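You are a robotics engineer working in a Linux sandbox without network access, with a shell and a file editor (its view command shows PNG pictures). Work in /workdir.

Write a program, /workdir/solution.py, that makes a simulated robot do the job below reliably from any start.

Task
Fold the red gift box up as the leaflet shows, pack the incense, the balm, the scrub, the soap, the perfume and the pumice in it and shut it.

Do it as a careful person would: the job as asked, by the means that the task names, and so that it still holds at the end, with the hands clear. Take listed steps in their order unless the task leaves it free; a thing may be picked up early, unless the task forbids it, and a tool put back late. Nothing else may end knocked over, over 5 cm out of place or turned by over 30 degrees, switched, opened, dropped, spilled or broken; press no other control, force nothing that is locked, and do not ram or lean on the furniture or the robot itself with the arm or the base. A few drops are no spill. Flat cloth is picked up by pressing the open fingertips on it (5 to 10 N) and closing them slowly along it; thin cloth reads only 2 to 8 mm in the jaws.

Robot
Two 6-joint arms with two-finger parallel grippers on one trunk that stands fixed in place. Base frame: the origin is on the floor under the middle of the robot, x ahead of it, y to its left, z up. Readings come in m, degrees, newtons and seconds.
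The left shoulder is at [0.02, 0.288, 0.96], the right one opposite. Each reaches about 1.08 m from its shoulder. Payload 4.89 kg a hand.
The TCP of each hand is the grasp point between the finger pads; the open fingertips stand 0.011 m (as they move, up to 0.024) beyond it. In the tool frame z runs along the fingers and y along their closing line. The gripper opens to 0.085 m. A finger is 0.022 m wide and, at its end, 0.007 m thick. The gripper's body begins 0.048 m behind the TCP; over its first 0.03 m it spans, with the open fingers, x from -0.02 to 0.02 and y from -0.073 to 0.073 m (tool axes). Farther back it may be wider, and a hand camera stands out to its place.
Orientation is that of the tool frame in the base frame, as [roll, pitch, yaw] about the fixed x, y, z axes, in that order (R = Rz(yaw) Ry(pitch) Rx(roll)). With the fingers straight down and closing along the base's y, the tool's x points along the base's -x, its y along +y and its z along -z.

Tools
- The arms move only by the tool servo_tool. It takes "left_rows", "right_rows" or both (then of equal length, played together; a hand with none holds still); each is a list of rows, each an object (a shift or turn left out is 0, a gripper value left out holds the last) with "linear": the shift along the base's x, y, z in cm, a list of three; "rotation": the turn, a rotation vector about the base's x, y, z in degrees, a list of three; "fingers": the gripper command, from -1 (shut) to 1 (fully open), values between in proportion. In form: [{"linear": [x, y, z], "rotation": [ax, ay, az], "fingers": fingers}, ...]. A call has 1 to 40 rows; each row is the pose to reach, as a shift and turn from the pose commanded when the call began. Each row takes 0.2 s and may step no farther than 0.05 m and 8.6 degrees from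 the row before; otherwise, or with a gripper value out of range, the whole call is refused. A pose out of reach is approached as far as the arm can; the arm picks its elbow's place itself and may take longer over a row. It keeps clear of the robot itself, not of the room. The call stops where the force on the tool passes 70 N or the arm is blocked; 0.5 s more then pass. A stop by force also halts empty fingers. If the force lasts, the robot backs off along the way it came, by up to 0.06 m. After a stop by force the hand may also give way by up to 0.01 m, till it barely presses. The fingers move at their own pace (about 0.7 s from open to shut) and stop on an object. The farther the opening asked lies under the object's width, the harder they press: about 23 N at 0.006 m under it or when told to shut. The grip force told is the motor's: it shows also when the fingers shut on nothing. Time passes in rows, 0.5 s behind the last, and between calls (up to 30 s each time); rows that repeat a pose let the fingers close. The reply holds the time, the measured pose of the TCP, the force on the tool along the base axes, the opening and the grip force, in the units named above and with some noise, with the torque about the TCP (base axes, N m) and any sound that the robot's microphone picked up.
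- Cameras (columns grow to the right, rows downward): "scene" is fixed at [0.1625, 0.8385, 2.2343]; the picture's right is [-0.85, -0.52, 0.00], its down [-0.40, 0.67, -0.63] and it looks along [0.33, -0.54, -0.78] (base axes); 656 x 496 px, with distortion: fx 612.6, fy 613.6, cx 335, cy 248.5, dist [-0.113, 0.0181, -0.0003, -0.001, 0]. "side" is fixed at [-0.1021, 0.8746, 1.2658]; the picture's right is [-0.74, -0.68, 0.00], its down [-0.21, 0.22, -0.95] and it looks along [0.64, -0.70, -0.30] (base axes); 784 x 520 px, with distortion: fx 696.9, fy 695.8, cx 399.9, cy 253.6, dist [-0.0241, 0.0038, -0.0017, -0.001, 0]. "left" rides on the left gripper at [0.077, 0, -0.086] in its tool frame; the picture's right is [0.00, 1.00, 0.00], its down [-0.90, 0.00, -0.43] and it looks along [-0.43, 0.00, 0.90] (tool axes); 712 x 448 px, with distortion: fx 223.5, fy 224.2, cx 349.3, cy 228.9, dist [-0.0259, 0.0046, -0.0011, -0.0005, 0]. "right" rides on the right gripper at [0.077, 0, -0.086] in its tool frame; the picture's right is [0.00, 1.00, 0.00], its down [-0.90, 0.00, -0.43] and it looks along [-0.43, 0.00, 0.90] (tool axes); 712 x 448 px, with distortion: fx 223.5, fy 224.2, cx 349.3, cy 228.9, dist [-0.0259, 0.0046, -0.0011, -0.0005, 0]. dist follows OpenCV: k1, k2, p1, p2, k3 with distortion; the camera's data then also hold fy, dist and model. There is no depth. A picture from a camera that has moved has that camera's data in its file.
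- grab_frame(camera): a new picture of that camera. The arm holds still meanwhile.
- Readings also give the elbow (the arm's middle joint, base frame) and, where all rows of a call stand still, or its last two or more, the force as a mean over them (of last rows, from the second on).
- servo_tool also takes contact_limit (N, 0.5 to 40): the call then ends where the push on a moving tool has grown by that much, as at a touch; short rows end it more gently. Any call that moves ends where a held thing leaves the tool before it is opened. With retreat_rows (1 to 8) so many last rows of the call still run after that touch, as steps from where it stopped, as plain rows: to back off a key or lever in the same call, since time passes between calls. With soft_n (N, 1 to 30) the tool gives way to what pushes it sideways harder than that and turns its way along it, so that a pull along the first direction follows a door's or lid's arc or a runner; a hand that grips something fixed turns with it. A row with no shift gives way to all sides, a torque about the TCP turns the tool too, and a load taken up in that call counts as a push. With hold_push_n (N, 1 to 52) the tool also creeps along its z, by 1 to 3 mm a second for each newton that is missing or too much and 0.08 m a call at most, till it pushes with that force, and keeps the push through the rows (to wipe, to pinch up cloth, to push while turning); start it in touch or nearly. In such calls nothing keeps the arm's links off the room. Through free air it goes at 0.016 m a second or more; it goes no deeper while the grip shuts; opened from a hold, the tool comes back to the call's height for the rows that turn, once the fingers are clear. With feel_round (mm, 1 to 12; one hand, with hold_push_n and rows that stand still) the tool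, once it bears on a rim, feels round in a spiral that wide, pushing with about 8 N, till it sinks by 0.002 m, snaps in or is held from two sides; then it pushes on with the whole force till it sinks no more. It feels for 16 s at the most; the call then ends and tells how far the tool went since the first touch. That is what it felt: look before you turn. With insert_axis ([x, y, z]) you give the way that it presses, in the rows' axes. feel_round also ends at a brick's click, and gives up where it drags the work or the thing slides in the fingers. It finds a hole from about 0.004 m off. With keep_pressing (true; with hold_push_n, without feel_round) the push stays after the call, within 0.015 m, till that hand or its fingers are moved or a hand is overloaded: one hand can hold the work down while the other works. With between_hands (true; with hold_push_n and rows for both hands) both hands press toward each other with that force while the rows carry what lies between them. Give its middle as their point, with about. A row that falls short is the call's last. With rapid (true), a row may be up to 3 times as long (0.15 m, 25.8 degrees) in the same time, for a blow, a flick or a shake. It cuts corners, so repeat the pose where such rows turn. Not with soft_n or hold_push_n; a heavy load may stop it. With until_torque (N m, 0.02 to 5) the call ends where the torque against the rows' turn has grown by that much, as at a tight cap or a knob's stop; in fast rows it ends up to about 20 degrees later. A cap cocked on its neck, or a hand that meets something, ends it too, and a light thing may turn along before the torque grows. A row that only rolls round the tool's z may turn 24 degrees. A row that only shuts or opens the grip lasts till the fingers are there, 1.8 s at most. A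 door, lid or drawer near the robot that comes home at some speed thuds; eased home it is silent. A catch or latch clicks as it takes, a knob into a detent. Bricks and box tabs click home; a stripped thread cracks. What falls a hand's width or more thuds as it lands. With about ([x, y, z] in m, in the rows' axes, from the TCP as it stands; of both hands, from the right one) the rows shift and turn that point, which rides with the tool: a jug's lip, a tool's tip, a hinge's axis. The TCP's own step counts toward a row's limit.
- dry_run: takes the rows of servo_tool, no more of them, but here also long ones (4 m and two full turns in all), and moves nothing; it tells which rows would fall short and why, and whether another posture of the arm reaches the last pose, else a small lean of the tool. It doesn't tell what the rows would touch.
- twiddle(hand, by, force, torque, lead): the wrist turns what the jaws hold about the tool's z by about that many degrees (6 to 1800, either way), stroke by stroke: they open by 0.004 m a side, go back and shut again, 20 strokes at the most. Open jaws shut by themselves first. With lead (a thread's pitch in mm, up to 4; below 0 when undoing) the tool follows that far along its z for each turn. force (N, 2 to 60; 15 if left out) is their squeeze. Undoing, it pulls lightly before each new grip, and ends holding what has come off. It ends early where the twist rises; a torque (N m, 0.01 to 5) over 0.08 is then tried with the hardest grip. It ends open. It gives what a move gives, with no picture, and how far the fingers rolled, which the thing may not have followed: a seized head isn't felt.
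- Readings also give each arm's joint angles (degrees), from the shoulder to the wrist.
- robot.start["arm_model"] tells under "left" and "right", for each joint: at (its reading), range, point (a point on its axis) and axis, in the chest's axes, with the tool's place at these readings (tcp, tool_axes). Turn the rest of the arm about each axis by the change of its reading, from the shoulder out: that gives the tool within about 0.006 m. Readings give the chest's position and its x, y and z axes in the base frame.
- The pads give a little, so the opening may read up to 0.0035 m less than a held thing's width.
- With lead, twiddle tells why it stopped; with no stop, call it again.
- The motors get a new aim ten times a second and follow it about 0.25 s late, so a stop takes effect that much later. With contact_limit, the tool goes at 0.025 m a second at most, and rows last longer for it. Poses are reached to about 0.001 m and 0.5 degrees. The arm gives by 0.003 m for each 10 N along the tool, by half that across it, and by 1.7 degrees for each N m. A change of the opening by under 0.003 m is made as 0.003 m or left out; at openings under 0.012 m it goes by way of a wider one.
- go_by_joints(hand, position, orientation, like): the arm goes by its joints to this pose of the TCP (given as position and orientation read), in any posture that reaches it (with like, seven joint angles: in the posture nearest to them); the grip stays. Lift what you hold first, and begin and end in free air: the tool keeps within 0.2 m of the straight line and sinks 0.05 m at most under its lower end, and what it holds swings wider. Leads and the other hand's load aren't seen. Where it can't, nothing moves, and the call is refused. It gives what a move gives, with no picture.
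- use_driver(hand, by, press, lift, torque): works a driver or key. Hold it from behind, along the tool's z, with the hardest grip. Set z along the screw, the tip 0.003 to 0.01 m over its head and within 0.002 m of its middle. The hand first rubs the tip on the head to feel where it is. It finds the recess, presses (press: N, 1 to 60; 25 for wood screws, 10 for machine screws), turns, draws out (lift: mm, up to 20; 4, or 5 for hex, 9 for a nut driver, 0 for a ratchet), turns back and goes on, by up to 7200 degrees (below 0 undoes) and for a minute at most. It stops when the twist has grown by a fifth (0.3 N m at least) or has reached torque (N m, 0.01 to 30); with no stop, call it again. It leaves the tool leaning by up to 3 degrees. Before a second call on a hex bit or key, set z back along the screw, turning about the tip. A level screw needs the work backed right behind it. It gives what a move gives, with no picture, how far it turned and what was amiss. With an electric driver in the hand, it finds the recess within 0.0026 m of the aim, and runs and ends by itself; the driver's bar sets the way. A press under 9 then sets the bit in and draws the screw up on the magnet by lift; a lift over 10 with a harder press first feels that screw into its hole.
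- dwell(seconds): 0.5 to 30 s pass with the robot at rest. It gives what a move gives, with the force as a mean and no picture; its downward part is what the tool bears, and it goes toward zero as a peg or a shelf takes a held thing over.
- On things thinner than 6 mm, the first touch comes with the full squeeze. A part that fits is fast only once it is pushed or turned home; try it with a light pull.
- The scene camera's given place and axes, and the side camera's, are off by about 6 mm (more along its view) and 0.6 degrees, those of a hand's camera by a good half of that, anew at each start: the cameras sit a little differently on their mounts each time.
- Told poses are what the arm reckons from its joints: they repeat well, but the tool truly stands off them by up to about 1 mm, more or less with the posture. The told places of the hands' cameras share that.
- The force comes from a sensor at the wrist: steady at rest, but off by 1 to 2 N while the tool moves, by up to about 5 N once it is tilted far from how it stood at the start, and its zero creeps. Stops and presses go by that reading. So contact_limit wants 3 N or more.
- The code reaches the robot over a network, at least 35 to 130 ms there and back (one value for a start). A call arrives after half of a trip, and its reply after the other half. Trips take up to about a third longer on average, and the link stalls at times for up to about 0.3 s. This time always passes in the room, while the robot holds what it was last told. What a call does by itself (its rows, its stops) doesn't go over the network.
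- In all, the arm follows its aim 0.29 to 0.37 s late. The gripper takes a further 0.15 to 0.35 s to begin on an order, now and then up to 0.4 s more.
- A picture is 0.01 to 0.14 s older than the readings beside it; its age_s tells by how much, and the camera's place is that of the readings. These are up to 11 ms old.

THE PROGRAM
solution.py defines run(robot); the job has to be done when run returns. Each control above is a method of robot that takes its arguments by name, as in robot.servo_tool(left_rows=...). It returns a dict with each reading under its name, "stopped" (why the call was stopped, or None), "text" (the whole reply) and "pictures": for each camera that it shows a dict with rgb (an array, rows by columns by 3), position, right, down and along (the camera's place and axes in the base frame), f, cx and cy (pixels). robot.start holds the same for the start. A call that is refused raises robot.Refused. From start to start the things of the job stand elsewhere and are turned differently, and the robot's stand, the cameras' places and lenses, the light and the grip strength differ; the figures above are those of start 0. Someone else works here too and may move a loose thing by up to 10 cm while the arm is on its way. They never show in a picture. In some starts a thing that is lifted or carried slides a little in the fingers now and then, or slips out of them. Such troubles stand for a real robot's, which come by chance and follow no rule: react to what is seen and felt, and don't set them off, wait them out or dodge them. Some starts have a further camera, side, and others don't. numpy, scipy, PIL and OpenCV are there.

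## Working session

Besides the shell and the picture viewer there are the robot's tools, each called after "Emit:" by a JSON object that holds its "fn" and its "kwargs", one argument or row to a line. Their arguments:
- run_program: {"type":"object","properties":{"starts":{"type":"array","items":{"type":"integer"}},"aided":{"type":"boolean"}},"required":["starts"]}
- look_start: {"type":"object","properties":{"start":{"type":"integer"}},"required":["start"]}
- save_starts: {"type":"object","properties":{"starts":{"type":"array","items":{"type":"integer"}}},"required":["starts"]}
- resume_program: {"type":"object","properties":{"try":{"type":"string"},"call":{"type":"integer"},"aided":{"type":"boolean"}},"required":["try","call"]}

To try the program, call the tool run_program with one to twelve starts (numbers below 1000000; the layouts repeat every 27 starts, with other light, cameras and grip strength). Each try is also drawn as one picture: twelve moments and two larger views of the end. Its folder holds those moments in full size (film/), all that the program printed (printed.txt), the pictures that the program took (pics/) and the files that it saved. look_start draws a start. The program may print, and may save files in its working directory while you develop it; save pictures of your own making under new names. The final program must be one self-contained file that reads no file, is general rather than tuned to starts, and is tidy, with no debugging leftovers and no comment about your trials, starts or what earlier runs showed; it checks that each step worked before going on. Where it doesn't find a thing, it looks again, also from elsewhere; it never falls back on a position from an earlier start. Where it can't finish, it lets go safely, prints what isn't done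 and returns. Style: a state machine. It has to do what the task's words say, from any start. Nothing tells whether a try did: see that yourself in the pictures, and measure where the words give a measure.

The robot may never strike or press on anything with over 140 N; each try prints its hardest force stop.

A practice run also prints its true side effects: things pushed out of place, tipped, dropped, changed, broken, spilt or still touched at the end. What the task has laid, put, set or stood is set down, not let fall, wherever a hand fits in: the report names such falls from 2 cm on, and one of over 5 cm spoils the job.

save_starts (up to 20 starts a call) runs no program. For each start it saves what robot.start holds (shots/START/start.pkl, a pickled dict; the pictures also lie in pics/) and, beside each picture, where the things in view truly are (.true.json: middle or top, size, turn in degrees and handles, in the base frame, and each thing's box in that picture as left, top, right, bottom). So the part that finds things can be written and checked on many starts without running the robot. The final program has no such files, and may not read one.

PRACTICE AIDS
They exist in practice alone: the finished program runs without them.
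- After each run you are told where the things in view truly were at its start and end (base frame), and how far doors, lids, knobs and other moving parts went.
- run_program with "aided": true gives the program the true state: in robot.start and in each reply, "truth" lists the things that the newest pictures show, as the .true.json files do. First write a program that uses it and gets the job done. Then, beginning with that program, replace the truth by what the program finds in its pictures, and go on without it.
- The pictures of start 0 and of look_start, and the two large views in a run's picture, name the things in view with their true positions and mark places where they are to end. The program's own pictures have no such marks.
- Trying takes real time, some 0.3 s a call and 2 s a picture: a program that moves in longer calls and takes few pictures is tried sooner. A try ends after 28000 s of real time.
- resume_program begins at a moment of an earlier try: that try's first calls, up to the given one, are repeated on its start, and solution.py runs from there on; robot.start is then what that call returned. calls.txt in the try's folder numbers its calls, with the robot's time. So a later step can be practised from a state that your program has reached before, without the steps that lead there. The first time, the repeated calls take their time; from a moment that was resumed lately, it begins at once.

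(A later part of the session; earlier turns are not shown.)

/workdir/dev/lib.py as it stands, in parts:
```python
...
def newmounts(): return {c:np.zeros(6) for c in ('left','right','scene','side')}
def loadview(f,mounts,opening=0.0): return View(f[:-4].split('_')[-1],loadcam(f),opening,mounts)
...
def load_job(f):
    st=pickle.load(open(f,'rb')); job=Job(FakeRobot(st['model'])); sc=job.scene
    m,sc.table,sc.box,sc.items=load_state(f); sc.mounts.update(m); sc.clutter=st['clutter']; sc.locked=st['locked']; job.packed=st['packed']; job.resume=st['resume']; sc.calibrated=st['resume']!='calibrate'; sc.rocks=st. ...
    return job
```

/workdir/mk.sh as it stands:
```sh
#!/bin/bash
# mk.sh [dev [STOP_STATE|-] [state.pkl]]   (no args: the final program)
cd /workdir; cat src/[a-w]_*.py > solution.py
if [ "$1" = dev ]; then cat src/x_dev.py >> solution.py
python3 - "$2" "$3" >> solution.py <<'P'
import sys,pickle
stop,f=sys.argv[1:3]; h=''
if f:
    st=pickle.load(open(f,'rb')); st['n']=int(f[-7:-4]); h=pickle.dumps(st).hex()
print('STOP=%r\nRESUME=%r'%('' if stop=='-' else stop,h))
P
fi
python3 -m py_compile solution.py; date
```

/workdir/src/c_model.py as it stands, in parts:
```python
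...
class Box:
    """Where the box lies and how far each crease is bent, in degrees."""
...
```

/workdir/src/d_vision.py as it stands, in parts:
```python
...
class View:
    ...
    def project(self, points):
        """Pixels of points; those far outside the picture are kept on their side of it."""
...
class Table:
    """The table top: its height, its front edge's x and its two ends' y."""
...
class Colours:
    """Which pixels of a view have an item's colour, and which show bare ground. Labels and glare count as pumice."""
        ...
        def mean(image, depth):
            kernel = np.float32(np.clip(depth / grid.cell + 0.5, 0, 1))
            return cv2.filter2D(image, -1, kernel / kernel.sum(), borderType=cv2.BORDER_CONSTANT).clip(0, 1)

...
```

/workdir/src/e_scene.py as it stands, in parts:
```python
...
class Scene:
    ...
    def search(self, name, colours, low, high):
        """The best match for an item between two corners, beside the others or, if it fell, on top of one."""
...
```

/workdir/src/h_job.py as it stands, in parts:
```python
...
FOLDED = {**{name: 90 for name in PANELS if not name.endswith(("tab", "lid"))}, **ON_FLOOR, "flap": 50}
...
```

Emit:
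{"fn": "run_program", "kwargs": {
  "starts": [216,217,218,219,220,221,222,223]
}}

```text
start 216: the program ran to its end; ended at 1167 s after 498 calls; force stops 0; side effects: none; picture: runs/055_start216/film.png
truly, at the start (base frame, m): red gift box middle [0.83, -0.134, 0.741], turned -166.0 degrees; incense middle [0.763, 0.208, 0.751], turned 153.0 degrees; red gift box inside top [0.83, -0.136, 0.743], turned -166.0 degrees; balm middle [0.739, 0.299, 0.751], turned 5.0 degrees; scrub middle [0.874, 0.364, 0.751], turned -40.0 degrees; soap middle [0.769, -0.499, 0.75], turned -3.0 degrees; perfume middle [0.721, -0.35, 0.751], turned 93.0 degrees; pumice middle [0.659, -0.367, 0.749], turned -114.0 degrees; red gift box right back ear middle [0.733, -0.267, 0.741], turned to 0.0 degrees (shut 90.0, open 0.0); red gift box right lid wing middle [0.768, -0.366, 0.741], turned to 0.0 degrees (shut 90.0, open 0.0); red gift box right side middle [0.707, -0.165, 0.741], turned to 0.0 degrees (shut 90.0, open 0.0); red gift box right front ear middle [0.681, -0.06, 0.741], turned to -0.0 degrees (shut 90.0, open 0.0); red gift box back wall middle [0.855, -0.237, 0.741], turned to -0.0 degrees (shut 90.0, open 0.0); red gift box lid middle [0.88, -0.335, 0.741], turned to 0.0 degrees (shut 90.0, open 0.0); red gift box lid flap middle [0.903, -0.429, 0.741], turned to 0.0 degrees (shut 90.0, open 0.0); red gift box inner wall middle [0.791, 0.023, 0.741], turned to -0.0 degrees (shut 90.0, open 0.0)
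truly, at the end (base frame, m): red gift box middle [0.754, 0.04, 0.741], turned -180.0 degrees; incense middle [0.811, 0.016, 0.754], turned -27.0 degrees; red gift box inside top [0.754, 0.038, 0.743], turned -180.0 degrees; balm middle [0.757, 0.009, 0.754], turned -172.0 degrees; scrub middle [0.699, 0.018, 0.754], turned 137.0 degrees; soap middle [0.804, 0.074, 0.753], turned 89.0 degrees; perfume middle [0.755, 0.072, 0.754], turned -91.0 degrees; pumice middle [0.706, 0.074, 0.752], turned -90.0 degrees; red gift box wall top middle [0.754, 0.119, 0.79], turned to 90.7 degrees (shut 90.0, open 0.0); red gift box front wall middle [0.754, 0.122, 0.766], turned to 89.4 degrees (shut 90.0, open 0.0); red gift box lid flap middle [0.754, 0.11, 0.77], turned to 86.9 degrees (shut 90.0, open 0.0); red gift box right front ear middle [0.681, 0.118, 0.766], turned to 89.6 degrees (shut 90.0, open 0.0); red gift box inner wall middle [0.754, 0.115, 0.766], turned to 88.5 degrees (shut 90.0, open 0.0); red gift box left front ear middle [0.826, 0.118, 0.766], turned to 89.6 degrees (shut 90.0, open 0.0)
truly, parts that move: red gift box right back ear turns from 90 (shut) to 0 (open) degrees: 0 at the start, -33.7 to 165.4 on the way, 89.4 at the end; red gift box right lid wing turns from 90 (shut) to 0 (open) degrees: 0 at the start, 0 to 172 on the way, 91.2 at the end; red gift box right side turns from 90 (shut) to 0 (open) degrees: 0 at the start, 0 to 148.9 on the way, 89.5 at the end; red gift box right front ear turns from 90 (shut) to 0 (open) degrees: -0 at the start, -33.8 to 166.1 on the way, 89.6 at the end; red gift box back wall turns from 90 (shut) to 0 (open) degrees: -0 at the start, -0 to 90.5 on the way, 87.4 at the end; red gift box lid turns from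 90 (shut) to 0 (open) degrees: 0 at the start, -0.7 to 92.7 on the way, 92.7 at the end; red gift box lid flap turns from 90 (shut) to 0 (open) degrees: 0 at the start, 0 to 107.8 on the way, 86.9 at the end; red gift box inner wall turns from 90 (shut) to 0 (open) degrees: -0 at the start, -0 to 111.1 on the way, 88.5 at the end
Trouble in packing the six things: stopped in row 4 (right hand): the held thing left the tool; the commanded pose is now the measured one
Done: the box is folded, packed and shut.

start 217: the program ran to its end; ended at 1151 s after 487 calls; force stops 0; side effects: none; picture: runs/055_start217/film.png
truly, at the start (base frame, m): red gift box middle [0.77, 0.031, 0.741], turned -172.0 degrees; incense middle [0.762, 0.383, 0.751], turned -73.0 degrees; red gift box inside top [0.77, 0.03, 0.743], turned -172.0 degrees; balm middle [0.681, 0.305, 0.751], turned 108.0 degrees; scrub middle [1.013, 0.261, 0.751], turned 97.0 degrees; soap middle [0.747, -0.352, 0.75], turned -159.0 degrees; perfume middle [0.993, -0.294, 0.751], turned 165.0 degrees; pumice middle [0.806, -0.434, 0.749], turned 99.0 degrees; red gift box inner wall middle [0.749, 0.191, 0.741], turned to 0.0 degrees (shut 90.0, open 0.0); red gift box wall top middle [0.752, 0.164, 0.741], turned to -0.0 degrees (shut 90.0, open 0.0); red gift box front wall middle [0.756, 0.137, 0.741], turned to -0.0 degrees (shut 90.0, open 0.0); red gift box right front ear middle [0.631, 0.121, 0.741], turned to -0.0 degrees (shut 90.0, open 0.0); red gift box right lid wing middle [0.683, -0.192, 0.741], turned to 0.0 degrees (shut 90.0, open 0.0); red gift box left front ear middle [0.881, 0.154, 0.741], turned to -0.0 degrees (shut 90.0, open 0.0); red gift box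 lid flap middle [0.81, -0.27, 0.741], turned to 0.0 degrees (shut 90.0, open 0.0); red gift box lid middle [0.797, -0.174, 0.741], turned to 0.0 degrees (shut 90.0, open 0.0)
truly, at the end (base frame, m): red gift box middle [0.753, 0.041, 0.741], turned -180.0 degrees; incense middle [0.81, 0.018, 0.754], turned 107.0 degrees; red gift box inside top [0.753, 0.039, 0.743], turned -180.0 degrees; balm middle [0.756, 0.01, 0.754], turned -72.0 degrees; scrub middle [0.699, 0.017, 0.754], turned 157.0 degrees; soap middle [0.803, 0.074, 0.753], turned -90.0 degrees; perfume middle [0.754, 0.073, 0.754], turned -90.0 degrees; pumice middle [0.705, 0.077, 0.752], turned -90.0 degrees; red gift box wall top middle [0.753, 0.119, 0.79], turned to 91.0 degrees (shut 90.0, open 0.0); red gift box front wall middle [0.753, 0.123, 0.766], turned to 89.4 degrees (shut 90.0, open 0.0); red gift box lid flap middle [0.753, 0.111, 0.77], turned to 86.9 degrees (shut 90.0, open 0.0); red gift box right front ear middle [0.68, 0.119, 0.766], turned to 89.6 degrees (shut 90.0, open 0.0); red gift box inner wall middle [0.753, 0.115, 0.766], turned to 88.2 degrees (shut 90.0, open 0.0); red gift box left front ear middle [0.824, 0.12, 0.766], turned to 89.6 degrees (shut 90.0, open 0.0)
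truly, parts that move: red gift box inner wall turns from 90 (shut) to 0 (open) degrees: 0 at the start, 0 to 110.8 on the way, 88.2 at the end; red gift box wall top turns from 90 (shut) to 0 (open) degrees: -0 at the start, -0 to 95 on the way, 91 at the end; red gift box front wall turns from 90 (shut) to 0 (open) degrees: -0 at the start, -0 to 90.7 on the way, 89.4 at the end; red gift box right front ear turns from 90 (shut) to 0 (open) degrees: -0 at the start, -33.5 to 166 on the way, 89.6 at the end; red gift box right lid wing turns from 90 (shut) to 0 (open) degrees: 0 at the start, 0 to 172 on the way, 91.4 at the end; red gift box left front ear turns from 90 (shut) to 0 (open) degrees: -0 at the start, -19.6 to 168.1 on the way, 89.6 at the end; red gift box lid flap turns from 90 (shut) to 0 (open) degrees: 0 at the start, 0 to 107.5 on the way, 86.9 at the end; red gift box lid turns from 90 (shut) to 0 (open) degrees: 0 at the start, -0.7 to 92.7 on the way, 92.7 at the end
Trouble in packing the six things: the pumice is not where it was
Done: the box is folded, packed and shut.

start 218: the program ran to its end; ended at 1049 s after 456 calls; force stops 0; side effects: none; picture: runs/055_start218/film.png
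truly, at the start (base frame, m): red gift box middle [0.779, 0.007, 0.741], turned 177.0 degrees; incense middle [0.77, 0.267, 0.751], turned 22.0 degrees; red gift box inside top [0.779, 0.005, 0.743], turned 177.0 degrees; balm middle [0.898, 0.388, 0.751], turned 151.0 degrees; scrub middle [0.947, 0.276, 0.751], turned -88.0 degrees; soap middle [0.766, -0.461, 0.75], turned 28.0 degrees; perfume middle [0.832, -0.363, 0.751], turned 36.0 degrees; pumice middle [0.97, -0.352, 0.749], turned -153.0 degrees; red gift box inner wall middle [0.787, 0.168, 0.741], turned to -0.0 degrees (shut 90.0, open 0.0); red gift box right front ear middle [0.659, 0.121, 0.741], turned to -0.0 degrees (shut 90.0, open 0.0); red gift box right lid wing middle [0.653, -0.197, 0.741], turned to 0.0 degrees (shut 90.0, open 0.0); red gift box wall top middle [0.786, 0.141, 0.741], turned to -0.0 degrees (shut 90.0, open 0.0); red gift box front wall middle [0.785, 0.113, 0.741], turned to -0.0 degrees (shut 90.0, open 0.0); red gift box right back ear middle [0.648, -0.092, 0.741], turned to 0.0 degrees (shut 90.0, open 0.0); red gift box lid flap middle [0.764, -0.297, 0.741], turned to 0.0 degrees (shut 90.0, open 0.0); red gift box lid middle [0.769, -0.2, 0.741], turned to 0.0 degrees (shut 90.0, open 0.0)
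truly, at the end (base frame, m): red gift box middle [0.753, 0.039, 0.741], turned 179.0 degrees; incense middle [0.808, 0.015, 0.754], turned -159.0 degrees; red gift box inside top [0.753, 0.038, 0.743], turned 179.0 degrees; balm middle [0.753, 0.007, 0.754], turned -29.0 degrees; scrub middle [0.699, 0.017, 0.754], turned 91.0 degrees; soap middle [0.804, 0.074, 0.753], turned 89.0 degrees; perfume middle [0.753, 0.069, 0.754], turned 90.0 degrees; pumice middle [0.706, 0.074, 0.752], turned -91.0 degrees; red gift box wall top middle [0.754, 0.118, 0.79], turned to 91.1 degrees (shut 90.0, open 0.0); red gift box front wall middle [0.754, 0.121, 0.766], turned to 89.4 degrees (shut 90.0, open 0.0); red gift box lid flap middle [0.754, 0.11, 0.77], turned to 87.0 degrees (shut 90.0, open 0.0); red gift box right front ear middle [0.681, 0.118, 0.766], turned to 89.6 degrees (shut 90.0, open 0.0); red gift box inner wall middle [0.754, 0.114, 0.766], turned to 88.1 degrees (shut 90.0, open 0.0); red gift box left front ear middle [0.826, 0.117, 0.766], turned to 89.6 degrees (shut 90.0, open 0.0)
truly, parts that move: red gift box inner wall turns from 90 (shut) to 0 (open) degrees: -0 at the start, -0 to 110.8 on the way, 88.1 at the end; red gift box right front ear turns from 90 (shut) to 0 (open) degrees: -0 at the start, -29.6 to 167 on the way, 89.6 at the end; red gift box right lid wing turns from 90 (shut) to 0 (open) degrees: 0 at the start, 0 to 172 on the way, 91.3 at the end; red gift box wall top turns from 90 (shut) to 0 (open) degrees: -0 at the start, -0 to 95 on the way, 91.1 at the end; red gift box front wall turns from 90 (shut) to 0 (open) degrees: -0 at the start, -0.1 to 90.7 on the way, 89.4 at the end; red gift box right back ear turns from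 90 (shut) to 0 (open) degrees: 0 at the start, -29.5 to 166.6 on the way, 89.4 at the end; red gift box lid flap turns from 90 (shut) to 0 (open) degrees: 0 at the start, 0 to 104.6 on the way, 87 at the end; red gift box lid turns from 90 (shut) to 0 (open) degrees: 0 at the start, -0.7 to 92.7 on the way, 92.7 at the end
Done: the box is folded, packed and shut.

start 219: the program ran to its end; ended at 1094 s after 464 calls; force stops 0; side effects: none; picture: runs/055_start219/film.png
truly, at the start (base frame, m): red gift box middle [0.755, 0.047, 0.741], turned -175.0 degrees; incense middle [1.02, 0.349, 0.751], turned 4.0 degrees; red gift box inside top [0.755, 0.045, 0.743], turned -175.0 degrees; balm middle [0.828, 0.366, 0.751], turned 72.0 degrees; scrub middle [0.908, 0.261, 0.751], turned 23.0 degrees; soap middle [0.93, -0.348, 0.75], turned -129.0 degrees; perfume middle [0.732, -0.415, 0.751], turned -44.0 degrees; pumice middle [0.83, -0.407, 0.749], turned -4.0 degrees; red gift box right front ear middle [0.62, 0.143, 0.741], turned to -0.0 degrees (shut 90.0, open 0.0); red gift box inner wall middle [0.741, 0.208, 0.741], turned to -0.0 degrees (shut 90.0, open 0.0); red gift box wall top middle [0.743, 0.181, 0.741], turned to -0.0 degrees (shut 90.0, open 0.0); red gift box front wall middle [0.746, 0.153, 0.741], turned to -0.0 degrees (shut 90.0, open 0.0); red gift box right side middle [0.629, 0.036, 0.741], turned to 0.0 degrees (shut 90.0, open 0.0); red gift box right lid wing middle [0.658, -0.173, 0.741], turned to 0.0 degrees (shut 90.0, open 0.0); red gift box lid flap middle [0.782, -0.256, 0.741], turned to 0.0 degrees (shut 90.0, open 0.0); red gift box left front ear middle [0.871, 0.165, 0.741], turned to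 -0.0 degrees (shut 90.0, open 0.0)
truly, at the end (base frame, m): red gift box middle [0.753, 0.04, 0.741], turned 180.0 degrees; incense middle [0.807, 0.018, 0.754], turned 64.0 degrees; red gift box inside top [0.753, 0.039, 0.743], turned 180.0 degrees; balm middle [0.753, 0.011, 0.754], turned -109.0 degrees; scrub middle [0.698, 0.019, 0.754], turned -157.0 degrees; soap middle [0.802, 0.074, 0.753], turned -90.0 degrees; perfume middle [0.753, 0.072, 0.754], turned 89.0 degrees; pumice middle [0.704, 0.075, 0.752], turned 90.0 degrees; red gift box wall top middle [0.753, 0.119, 0.79], turned to 91.0 degrees (shut 90.0, open 0.0); red gift box front wall middle [0.753, 0.122, 0.766], turned to 89.4 degrees (shut 90.0, open 0.0); red gift box lid flap middle [0.753, 0.11, 0.77], turned to 87.0 degrees (shut 90.0, open 0.0); red gift box right front ear middle [0.68, 0.119, 0.766], turned to 89.6 degrees (shut 90.0, open 0.0); red gift box inner wall middle [0.753, 0.115, 0.766], turned to 88.2 degrees (shut 90.0, open 0.0); red gift box left front ear middle [0.825, 0.119, 0.766], turned to 89.6 degrees (shut 90.0, open 0.0)
truly, parts that move: red gift box right front ear turns from 90 (shut) to 0 (open) degrees: -0 at the start, -30.1 to 166.6 on the way, 89.6 at the end; red gift box inner wall turns from 90 (shut) to 0 (open) degrees: -0 at the start, -0 to 111.7 on the way, 88.2 at the end; red gift box wall top turns from 90 (shut) to 0 (open) degrees: -0 at the start, -0 to 95 on the way, 91 at the end; red gift box front wall turns from 90 (shut) to 0 (open) degrees: -0 at the start, -0 to 90.9 on the way, 89.4 at the end; red gift box right side turns from 90 (shut) to 0 (open) degrees: 0 at the start, 0 to 147.9 on the way, 89.5 at the end; red gift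 box right lid wing turns from 90 (shut) to 0 (open) degrees: 0 at the start, 0 to 172 on the way, 91.3 at the end; red gift box lid flap turns from 90 (shut) to 0 (open) degrees: 0 at the start, 0 to 104.3 on the way, 87 at the end; red gift box left front ear turns from 90 (shut) to 0 (open) degrees: -0 at the start, -18.5 to 166.9 on the way, 89.6 at the end
Done: the box is folded, packed and shut.

start 220: the program ran to its end; ended at 1066 s after 455 calls; force stops 0; side effects: none; picture: runs/055_start220/film.png
truly, at the start (base frame, m): red gift box middle [0.766, -0.008, 0.741], turned -168.0 degrees; incense middle [0.945, 0.393, 0.751], turned 78.0 degrees; red gift box inside top [0.766, -0.01, 0.743], turned -168.0 degrees; balm middle [0.704, 0.368, 0.751], turned 164.0 degrees; scrub middle [0.882, 0.305, 0.751], turned 5.0 degrees; soap middle [0.675, -0.335, 0.75], turned 0.0 degrees; perfume middle [0.701, -0.469, 0.751], turned 62.0 degrees; pumice middle [0.936, -0.386, 0.749], turned -43.0 degrees; red gift box right lid wing middle [0.696, -0.238, 0.741], turned to 0.0 degrees (shut 90.0, open 0.0); red gift box inner wall middle [0.732, 0.15, 0.741], turned to 0.0 degrees (shut 90.0, open 0.0); red gift box right back ear middle [0.664, -0.138, 0.741], turned to 0.0 degrees (shut 90.0, open 0.0); red gift box right front ear middle [0.62, 0.071, 0.741], turned to -0.0 degrees (shut 90.0, open 0.0); red gift box wall top middle [0.738, 0.123, 0.741], turned to -0.0 degrees (shut 90.0, open 0.0); red gift box front wall middle [0.744, 0.096, 0.741], turned to -0.0 degrees (shut 90.0, open 0.0); red gift box right side middle [0.642, -0.034, 0.741], turned to 0.0 degrees (shut 90.0, open 0.0); red gift box lid middle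 [0.808, -0.211, 0.741], turned to 0.0 degrees (shut 90.0, open 0.0)
truly, at the end (base frame, m): red gift box middle [0.753, 0.041, 0.741], turned 180.0 degrees; incense middle [0.808, 0.019, 0.754], turned -102.0 degrees; red gift box inside top [0.753, 0.039, 0.743], turned 180.0 degrees; balm middle [0.752, 0.011, 0.754], turned -16.0 degrees; scrub middle [0.697, 0.02, 0.754], turned -175.0 degrees; soap middle [0.803, 0.076, 0.753], turned 89.0 degrees; perfume middle [0.754, 0.073, 0.754], turned 89.0 degrees; pumice middle [0.705, 0.079, 0.752], turned 89.0 degrees; red gift box wall top middle [0.754, 0.119, 0.79], turned to 91.2 degrees (shut 90.0, open 0.0); red gift box front wall middle [0.754, 0.123, 0.766], turned to 89.4 degrees (shut 90.0, open 0.0); red gift box lid flap middle [0.754, 0.111, 0.77], turned to 87.0 degrees (shut 90.0, open 0.0); red gift box right front ear middle [0.681, 0.12, 0.766], turned to 89.6 degrees (shut 90.0, open 0.0); red gift box inner wall middle [0.754, 0.116, 0.766], turned to 88.0 degrees (shut 90.0, open 0.0); red gift box left front ear middle [0.826, 0.119, 0.766], turned to 89.6 degrees (shut 90.0, open 0.0)
truly, parts that move: red gift box right lid wing turns from 90 (shut) to 0 (open) degrees: 0 at the start, 0 to 172 on the way, 91.2 at the end; red gift box inner wall turns from 90 (shut) to 0 (open) degrees: 0 at the start, 0 to 110.7 on the way, 88 at the end; red gift box right back ear turns from 90 (shut) to 0 (open) degrees: 0 at the start, -30.2 to 167.8 on the way, 89.4 at the end; red gift box right front ear turns from 90 (shut) to 0 (open) degrees: -0 at the start, -30.3 to 167.8 on the way, 89.6 at the end; red gift box wall top turns from 90 (shut) to 0 (open) degrees: -0 at the start, -0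 to 94.9 on the way, 91.2 at the end; red gift box front wall turns from 90 (shut) to 0 (open) degrees: -0 at the start, -0.1 to 90.9 on the way, 89.4 at the end; red gift box right side turns from 90 (shut) to 0 (open) degrees: 0 at the start, 0 to 147.9 on the way, 89.5 at the end; red gift box lid turns from 90 (shut) to 0 (open) degrees: 0 at the start, -0.7 to 92.7 on the way, 92.7 at the end
Done: the box is folded, packed and shut.

start 221: the program ran to its end; ended at 1115 s after 482 calls; force stops 0; side effects: none; picture: runs/055_start221/film.png
truly, at the start (base frame, m): red gift box middle [0.772, -0.075, 0.741], turned -179.0 degrees; incense middle [0.772, 0.184, 0.751], turned 31.0 degrees; red gift box inside top [0.772, -0.077, 0.743], turned -179.0 degrees; balm middle [0.659, 0.251, 0.751], turned -18.0 degrees; scrub middle [0.75, 0.316, 0.751], turned -98.0 degrees; soap middle [0.645, -0.472, 0.75], turned -19.0 degrees; perfume middle [0.742, -0.459, 0.751], turned 146.0 degrees; pumice middle [0.8, -0.557, 0.749], turned 115.0 degrees; red gift box right lid wing middle [0.661, -0.288, 0.741], turned to 0.0 degrees (shut 90.0, open 0.0); red gift box lid flap middle [0.779, -0.379, 0.741], turned to 0.0 degrees (shut 90.0, open 0.0); red gift box lid middle [0.777, -0.282, 0.741], turned to 0.0 degrees (shut 90.0, open 0.0); red gift box right front ear middle [0.643, 0.029, 0.741], turned to -0.0 degrees (shut 90.0, open 0.0); red gift box right back ear middle [0.648, -0.184, 0.741], turned to 0.0 degrees (shut 90.0, open 0.0); red gift box back wall middle [0.774, -0.181, 0.741], turned to -0.0 degrees (shut 90.0, open 0.0); red gift box left lid wing middle [0.893, -0.283, 0.741], turned to 0.0 degrees (shut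 90.0, open 0.0); red gift box inner wall middle [0.768, 0.087, 0.741], turned to -0.0 degrees (shut 90.0, open 0.0)
truly, at the end (base frame, m): red gift box middle [0.701, 0.041, 0.741], turned -180.0 degrees; incense middle [0.754, 0.019, 0.754], turned -149.0 degrees; red gift box inside top [0.701, 0.039, 0.743], turned -180.0 degrees; balm middle [0.699, 0.012, 0.754], turned 162.0 degrees; scrub middle [0.643, 0.019, 0.754], turned 82.0 degrees; soap middle [0.748, 0.076, 0.753], turned 90.0 degrees; perfume middle [0.699, 0.075, 0.754], turned -90.0 degrees; pumice middle [0.65, 0.077, 0.752], turned -90.0 degrees; red gift box wall top middle [0.701, 0.12, 0.79], turned to 91.0 degrees (shut 90.0, open 0.0); red gift box front wall middle [0.701, 0.123, 0.766], turned to 89.4 degrees (shut 90.0, open 0.0); red gift box lid flap middle [0.701, 0.111, 0.77], turned to 86.9 degrees (shut 90.0, open 0.0); red gift box inner wall middle [0.701, 0.116, 0.766], turned to 88.1 degrees (shut 90.0, open 0.0); red gift box left front ear middle [0.773, 0.12, 0.766], turned to 89.6 degrees (shut 90.0, open 0.0); red gift box right front ear middle [0.628, 0.119, 0.766], turned to 89.6 degrees (shut 90.0, open 0.0)
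truly, parts that move: red gift box right lid wing turns from 90 (shut) to 0 (open) degrees: 0 at the start, 0 to 172 on the way, 89.9 at the end; red gift box lid flap turns from 90 (shut) to 0 (open) degrees: 0 at the start, 0 to 104.5 on the way, 86.9 at the end; red gift box lid turns from 90 (shut) to 0 (open) degrees: 0 at the start, -0.8 to 92.8 on the way, 92.8 at the end; red gift box right front ear turns from 90 (shut) to 0 (open) degrees: -0 at the start, -27.1 to 169.5 on the way, 89.6 at the end; red gift box right back ear turns from 90 (shut) to 0 (open) degrees: 0 at the start, -27.1 to 167.3 on the way, 89.4 at the end; red gift box back wall turns from 90 (shut) to 0 (open) degrees: -0 at the start, -0.1 to 90.5 on the way, 87.4 at the end; red gift box left lid wing turns from 90 (shut) to 0 (open) degrees: 0 at the start, 0 to 172 on the way, 91.7 at the end; red gift box inner wall turns from 90 (shut) to 0 (open) degrees: -0 at the start, -0 to 111.6 on the way, 88.1 at the end
Trouble in packing the six things: the soap is not between the fingers
Done: the box is folded, packed and shut.

start 222: the program ran to its end; ended at 1182 s after 494 calls; force stops 0; side effects: none; picture: runs/055_start222/film.png
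truly, at the start (base frame, m): red gift box middle [0.77, 0.029, 0.741], turned -174.0 degrees; incense middle [0.711, 0.275, 0.751], turned -124.0 degrees; red gift box inside top [0.77, 0.027, 0.743], turned -174.0 degrees; balm middle [0.9, 0.316, 0.751], turned -28.0 degrees; scrub middle [0.995, 0.362, 0.751], turned -37.0 degrees; soap middle [0.997, -0.175, 0.75], turned -170.0 degrees; perfume middle [0.829, -0.348, 0.751], turned -114.0 degrees; pumice middle [0.94, -0.325, 0.749], turned 89.0 degrees; red gift box right lid wing middle [0.676, -0.192, 0.741], turned to 0.0 degrees (shut 90.0, open 0.0); red gift box right front ear middle [0.633, 0.123, 0.741], turned to -0.0 degrees (shut 90.0, open 0.0); red gift box inner wall middle [0.753, 0.19, 0.741], turned to -0.0 degrees (shut 90.0, open 0.0); red gift box wall top middle [0.756, 0.162, 0.741], turned to -0.0 degrees (shut 90.0, open 0.0); red gift box right back ear middle [0.655, -0.089, 0.741], turned to 0.0 degrees (shut 90.0, open 0.0); red gift box front wall middle [0.759, 0.135, 0.741], turned to -0.0 degrees (shut 90.0, open 0.0); red gift box lid middle [0.79, -0.177, 0.741], turned to 0.0 degrees (shut 90.0, open 0.0); red gift box lid flap middle [0.8, -0.273, 0.741], turned to 0.0 degrees (shut 90.0, open 0.0)
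truly, at the end (base frame, m): red gift box middle [0.752, 0.041, 0.741], turned 180.0 degrees; incense middle [0.806, 0.018, 0.754], turned 55.0 degrees; red gift box inside top [0.752, 0.039, 0.743], turned 180.0 degrees; balm middle [0.751, 0.01, 0.754], turned 152.0 degrees; scrub middle [0.697, 0.018, 0.754], turned 142.0 degrees; soap middle [0.802, 0.076, 0.753], turned -91.0 degrees; perfume middle [0.754, 0.073, 0.754], turned -91.0 degrees; pumice middle [0.705, 0.076, 0.752], turned 89.0 degrees; red gift box wall top middle [0.752, 0.119, 0.79], turned to 91.0 degrees (shut 90.0, open 0.0); red gift box front wall middle [0.752, 0.123, 0.766], turned to 89.4 degrees (shut 90.0, open 0.0); red gift box lid flap middle [0.752, 0.111, 0.77], turned to 87.0 degrees (shut 90.0, open 0.0); red gift box right front ear middle [0.68, 0.12, 0.766], turned to 89.6 degrees (shut 90.0, open 0.0); red gift box inner wall middle [0.752, 0.115, 0.766], turned to 88.1 degrees (shut 90.0, open 0.0); red gift box left front ear middle [0.824, 0.119, 0.766], turned to 89.6 degrees (shut 90.0, open 0.0)
truly, parts that move: red gift box right lid wing turns from 90 (shut) to 0 (open) degrees: 0 at the start, 0 to 172 on the way, 91.8 at the end; red gift box right front ear turns from 90 (shut) to 0 (open) degrees: -0 at the start, -32 to 167 on the way, 89.6 at the end; red gift box inner wall turns from 90 (shut) to 0 (open) degrees: -0 at the start, -0 to 110.8 on the way, 88.1 at the end; red gift box wall top turns from 90 (shut) to 0 (open) degrees: -0 at the start, -0 to 95 on the way, 91 at the end; red gift box right back ear turns from 90 (shut) to 0 (open) degrees: 0 at the start, -31.9 to 166.4 on the way, 89.4 at the end; red gift box front wall turns from 90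 (shut) to 0 (open) degrees: -0 at the start, -0 to 90.7 on the way, 89.4 at the end; red gift box lid turns from 90 (shut) to 0 (open) degrees: 0 at the start, -0.7 to 92.6 on the way, 92.6 at the end; red gift box lid flap turns from 90 (shut) to 0 (open) degrees: 0 at the start, 0 to 107.2 on the way, 87 at the end
Done: the box is folded, packed and shut.

start 223: the program ran to its end; ended at 1181 s after 491 calls; force stops 0; side effects: none; picture: runs/055_start223/film.png
truly, at the start (base frame, m): red gift box middle [0.815, -0.179, 0.741], turned -166.0 degrees; incense middle [0.722, 0.241, 0.751], turned -93.0 degrees; red gift box inside top [0.816, -0.181, 0.743], turned -166.0 degrees; balm middle [0.836, 0.18, 0.751], turned -24.0 degrees; scrub middle [0.931, 0.117, 0.751], turned -1.0 degrees; soap middle [0.756, -0.56, 0.75], turned 129.0 degrees; perfume middle [0.921, -0.574, 0.751], turned 175.0 degrees; pumice middle [0.634, -0.37, 0.749], turned -2.0 degrees; red gift box right back ear middle [0.718, -0.312, 0.741], turned to 0.0 degrees (shut 90.0, open 0.0); red gift box right lid wing middle [0.753, -0.411, 0.741], turned to 0.0 degrees (shut 90.0, open 0.0); red gift box right front ear middle [0.668, -0.105, 0.741], turned to -0.0 degrees (shut 90.0, open 0.0); red gift box right side middle [0.693, -0.209, 0.741], turned to 0.0 degrees (shut 90.0, open 0.0); red gift box inner wall middle [0.777, -0.022, 0.741], turned to -0.0 degrees (shut 90.0, open 0.0); red gift box wall top middle [0.784, -0.049, 0.741], turned to -0.0 degrees (shut 90.0, open 0.0); red gift box front wall middle [0.79, -0.076, 0.741], turned to -0.0 degrees (shut 90.0, open 0.0)
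truly, at the end (base frame, m): red gift box middle [0.702, 0.04, 0.741], turned 180.0 degrees; incense middle [0.754, 0.017, 0.754], turned 87.0 degrees; red gift box inside top [0.702, 0.039, 0.743], turned 180.0 degrees; balm middle [0.699, 0.01, 0.754], turned 157.0 degrees; scrub middle [0.645, 0.017, 0.754], turned 179.0 degrees; soap middle [0.75, 0.075, 0.753], turned -90.0 degrees; perfume middle [0.7, 0.071, 0.754], turned -90.0 degrees; pumice middle [0.651, 0.074, 0.752], turned 91.0 degrees; red gift box wall top middle [0.702, 0.119, 0.79], turned to 91.0 degrees (shut 90.0, open 0.0); red gift box front wall middle [0.702, 0.122, 0.766], turned to 89.4 degrees (shut 90.0, open 0.0); red gift box lid flap middle [0.702, 0.11, 0.77], turned to 86.9 degrees (shut 90.0, open 0.0); red gift box inner wall middle [0.702, 0.115, 0.766], turned to 88.2 degrees (shut 90.0, open 0.0); red gift box left front ear middle [0.774, 0.118, 0.766], turned to 89.6 degrees (shut 90.0, open 0.0); red gift box right front ear middle [0.63, 0.119, 0.766], turned to 89.6 degrees (shut 90.0, open 0.0)
truly, parts that move: red gift box right back ear turns from 90 (shut) to 0 (open) degrees: 0 at the start, -29.4 to 166.5 on the way, 89.4 at the end; red gift box right lid wing turns from 90 (shut) to 0 (open) degrees: 0 at the start, 0 to 172 on the way, 90.8 at the end; red gift box right front ear turns from 90 (shut) to 0 (open) degrees: -0 at the start, -29.5 to 168.2 on the way, 89.6 at the end; red gift box right side turns from 90 (shut) to 0 (open) degrees: 0 at the start, 0 to 147.7 on the way, 89.5 at the end; red gift box inner wall turns from 90 (shut) to 0 (open) degrees: -0 at the start, -0 to 110.9 on the way, 88.2 at the end; red gift box wall top turns from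 90 (shut) to 0 (open) degrees: -0 at the start, -0.1 to 95.1 on the way, 91 at the end; red gift box front wall turns from 90 (shut) to 0 (open) degrees: -0 at the start, -0 to 90.5 on the way, 89.4 at the end; red gift box back wall turns from 90 (shut) to 0 (open) degrees: -0 at the start, -0.1 to 90.5 on the way, 87.4 at the end
Done: the box is folded, packed and shut.
```

```bash
cd /workdir; ls runs/055_start217/pics | tail -42 | tr '\n' ' '
```

```text
463_right.json 463_right.png 474_right.json 474_right.png 476_left.json 476_left.png 477_right.json 477_right.png 479_right.json 479_right.png 481_right.json 481_right.png 484_left.json 484_left.png 485_right.json 485_right.png 488_left.json 488_left.png 489_right.json 489_right.png 490_scene.json 490_scene.png 492_left.json 492_left.png 493_right.json 493_right.png 495_right.json 495_right.png 507_right.json 507_right.png 509_left.json 509_left.png 510_right.json 510_right.png 512_left.json 512_left.png 513_right.json 513_right.png 541_left.json 541_left.png 542_right.json 542_right.png 
```

```bash
cd /workdir/runs/055_start217/pics && python3 - <<'E'
import cv2,numpy as np
ims=[cv2.resize(cv2.imread(f+'.png'),(445,280)) for f in ('477_right','479_right','481_right','485_right')]
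cv2.imwrite('/tmp/v.png',np.vstack([np.hstack(ims[:2]),np.hstack(ims[2:])]))
E
```

```text
(no output)
```

View /tmp/v.png

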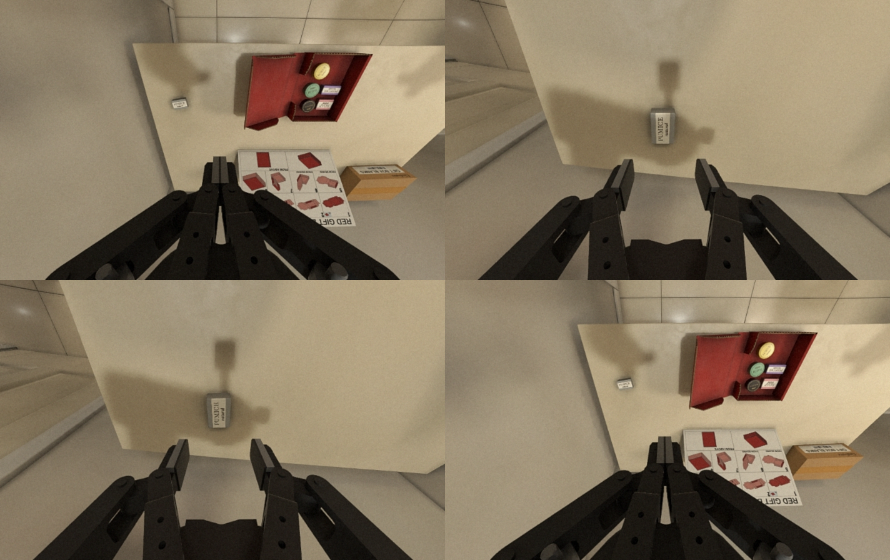

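```bash
cd /workdir/dev && cat > t28.py <<'E'
from lib import *
d='/workdir/runs/055_start217/pics/'
job=load_job('/workdir/runs/052_start133/state_361.pkl'); sc=job.scene; sc.mounts.update(newmounts()); sc.items={}
sc.box=Box([.753,.04,.74],-90,FOLDED); sc.table=Table([loadview(d+f+'.png',sc.mounts) for f in ('484_left','485_right','488_left','489_right')],sc.box); print(vars(sc.table))
ims=[]
for f in ('479_right','481_right','495_right'):
    v=loadview(d+f+'.png',sc.mounts,0.056); c=Colours(v,sc.table,sc.box); p=np.array([.806,-.434])
    it=sc.search('pumice',[c],p-.03,p+.03); print(f,it.p.round(3),round(it.yaw),'%.2f'%it.score)
    x,y=np.int32(v.project(np.r_[p,.75])); s=(slice(y-80,y+80),slice(x-110,x+110))
    a=np.uint8(v.rgb.clip(0,255))[s][:,:,::-1]; m=np.dstack([np.uint8(k[s])*255 for k in (c.masks['pumice'],c.masks['bare'],c.dark)]); ims.append(cv2.resize(np.vstack([a,m]),None,fx=1.4,fy=1.4))
    L=np.log(v.rgb); H=L[...,[0,2]]-L[...,1:2]
    for n,(dx,dy) in dict(table=(70,-60),shadow=(-50,0),body=(-16,0),label=(0,-15)).items(): print('   ',n,H[y+dy-2:y+dy+3,x+dx-1:x+dx+2].mean((0,1)).round(2),v.rgb[y+dy,x+dx].round(),end='')
    print()
cv2.imwrite('/tmp/v.png',np.hstack(ims))
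E
python3 t28.py
```

```text
{'z': np.float64(0.74), 'edge': np.float64(0.6272652273866363), 'ends': [np.float64(-0.5474490477199239), np.float64(0.6467110913684372)]}Traceback (most recent call last):
  File "/workdir/dev/t28.py", line 7, in <module>
    v=loadview(d+f+'.png',sc.mounts,0.056); c=Colours(v,sc.table,sc.box); p=np.array([.806,-.434])
                                              ~~~~~~~^^^^^^^^^^^^^^^^^^^
  File "/workdir/src/d_vision.py", line 226, in __init__
    card = (view.evidence > 0) & (cv2.dilate(view.silhouette(box.corners()), np.ones((15, 15))) > 0)
                                                             ~~~~~~~~~~~^^
  File "/workdir/src/c_model.py", line 124, in corners
    for panel, R, shift in zip(PANELS.values(), *self.placements())]
                                                 ~~~~~~~~~~~~~~~^^
  File "/workdir/src/c_model.py", line 106, in placements
    if self.angles[name]:
       ~~~~~~~~~~~^^^^^^
KeyError: 'lid'
```

View /tmp/v.png

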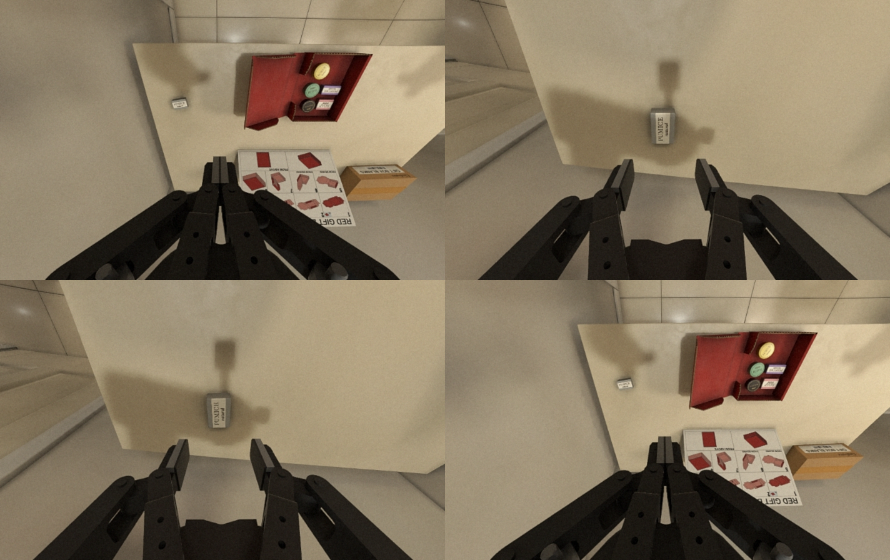

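```bash
cd /workdir && ./mk.sh && cmp solution.py bak/solution_055.py && echo same && wc solution.py
```

```text
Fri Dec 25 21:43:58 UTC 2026
same
 1817 11340 93657 solution.py
```

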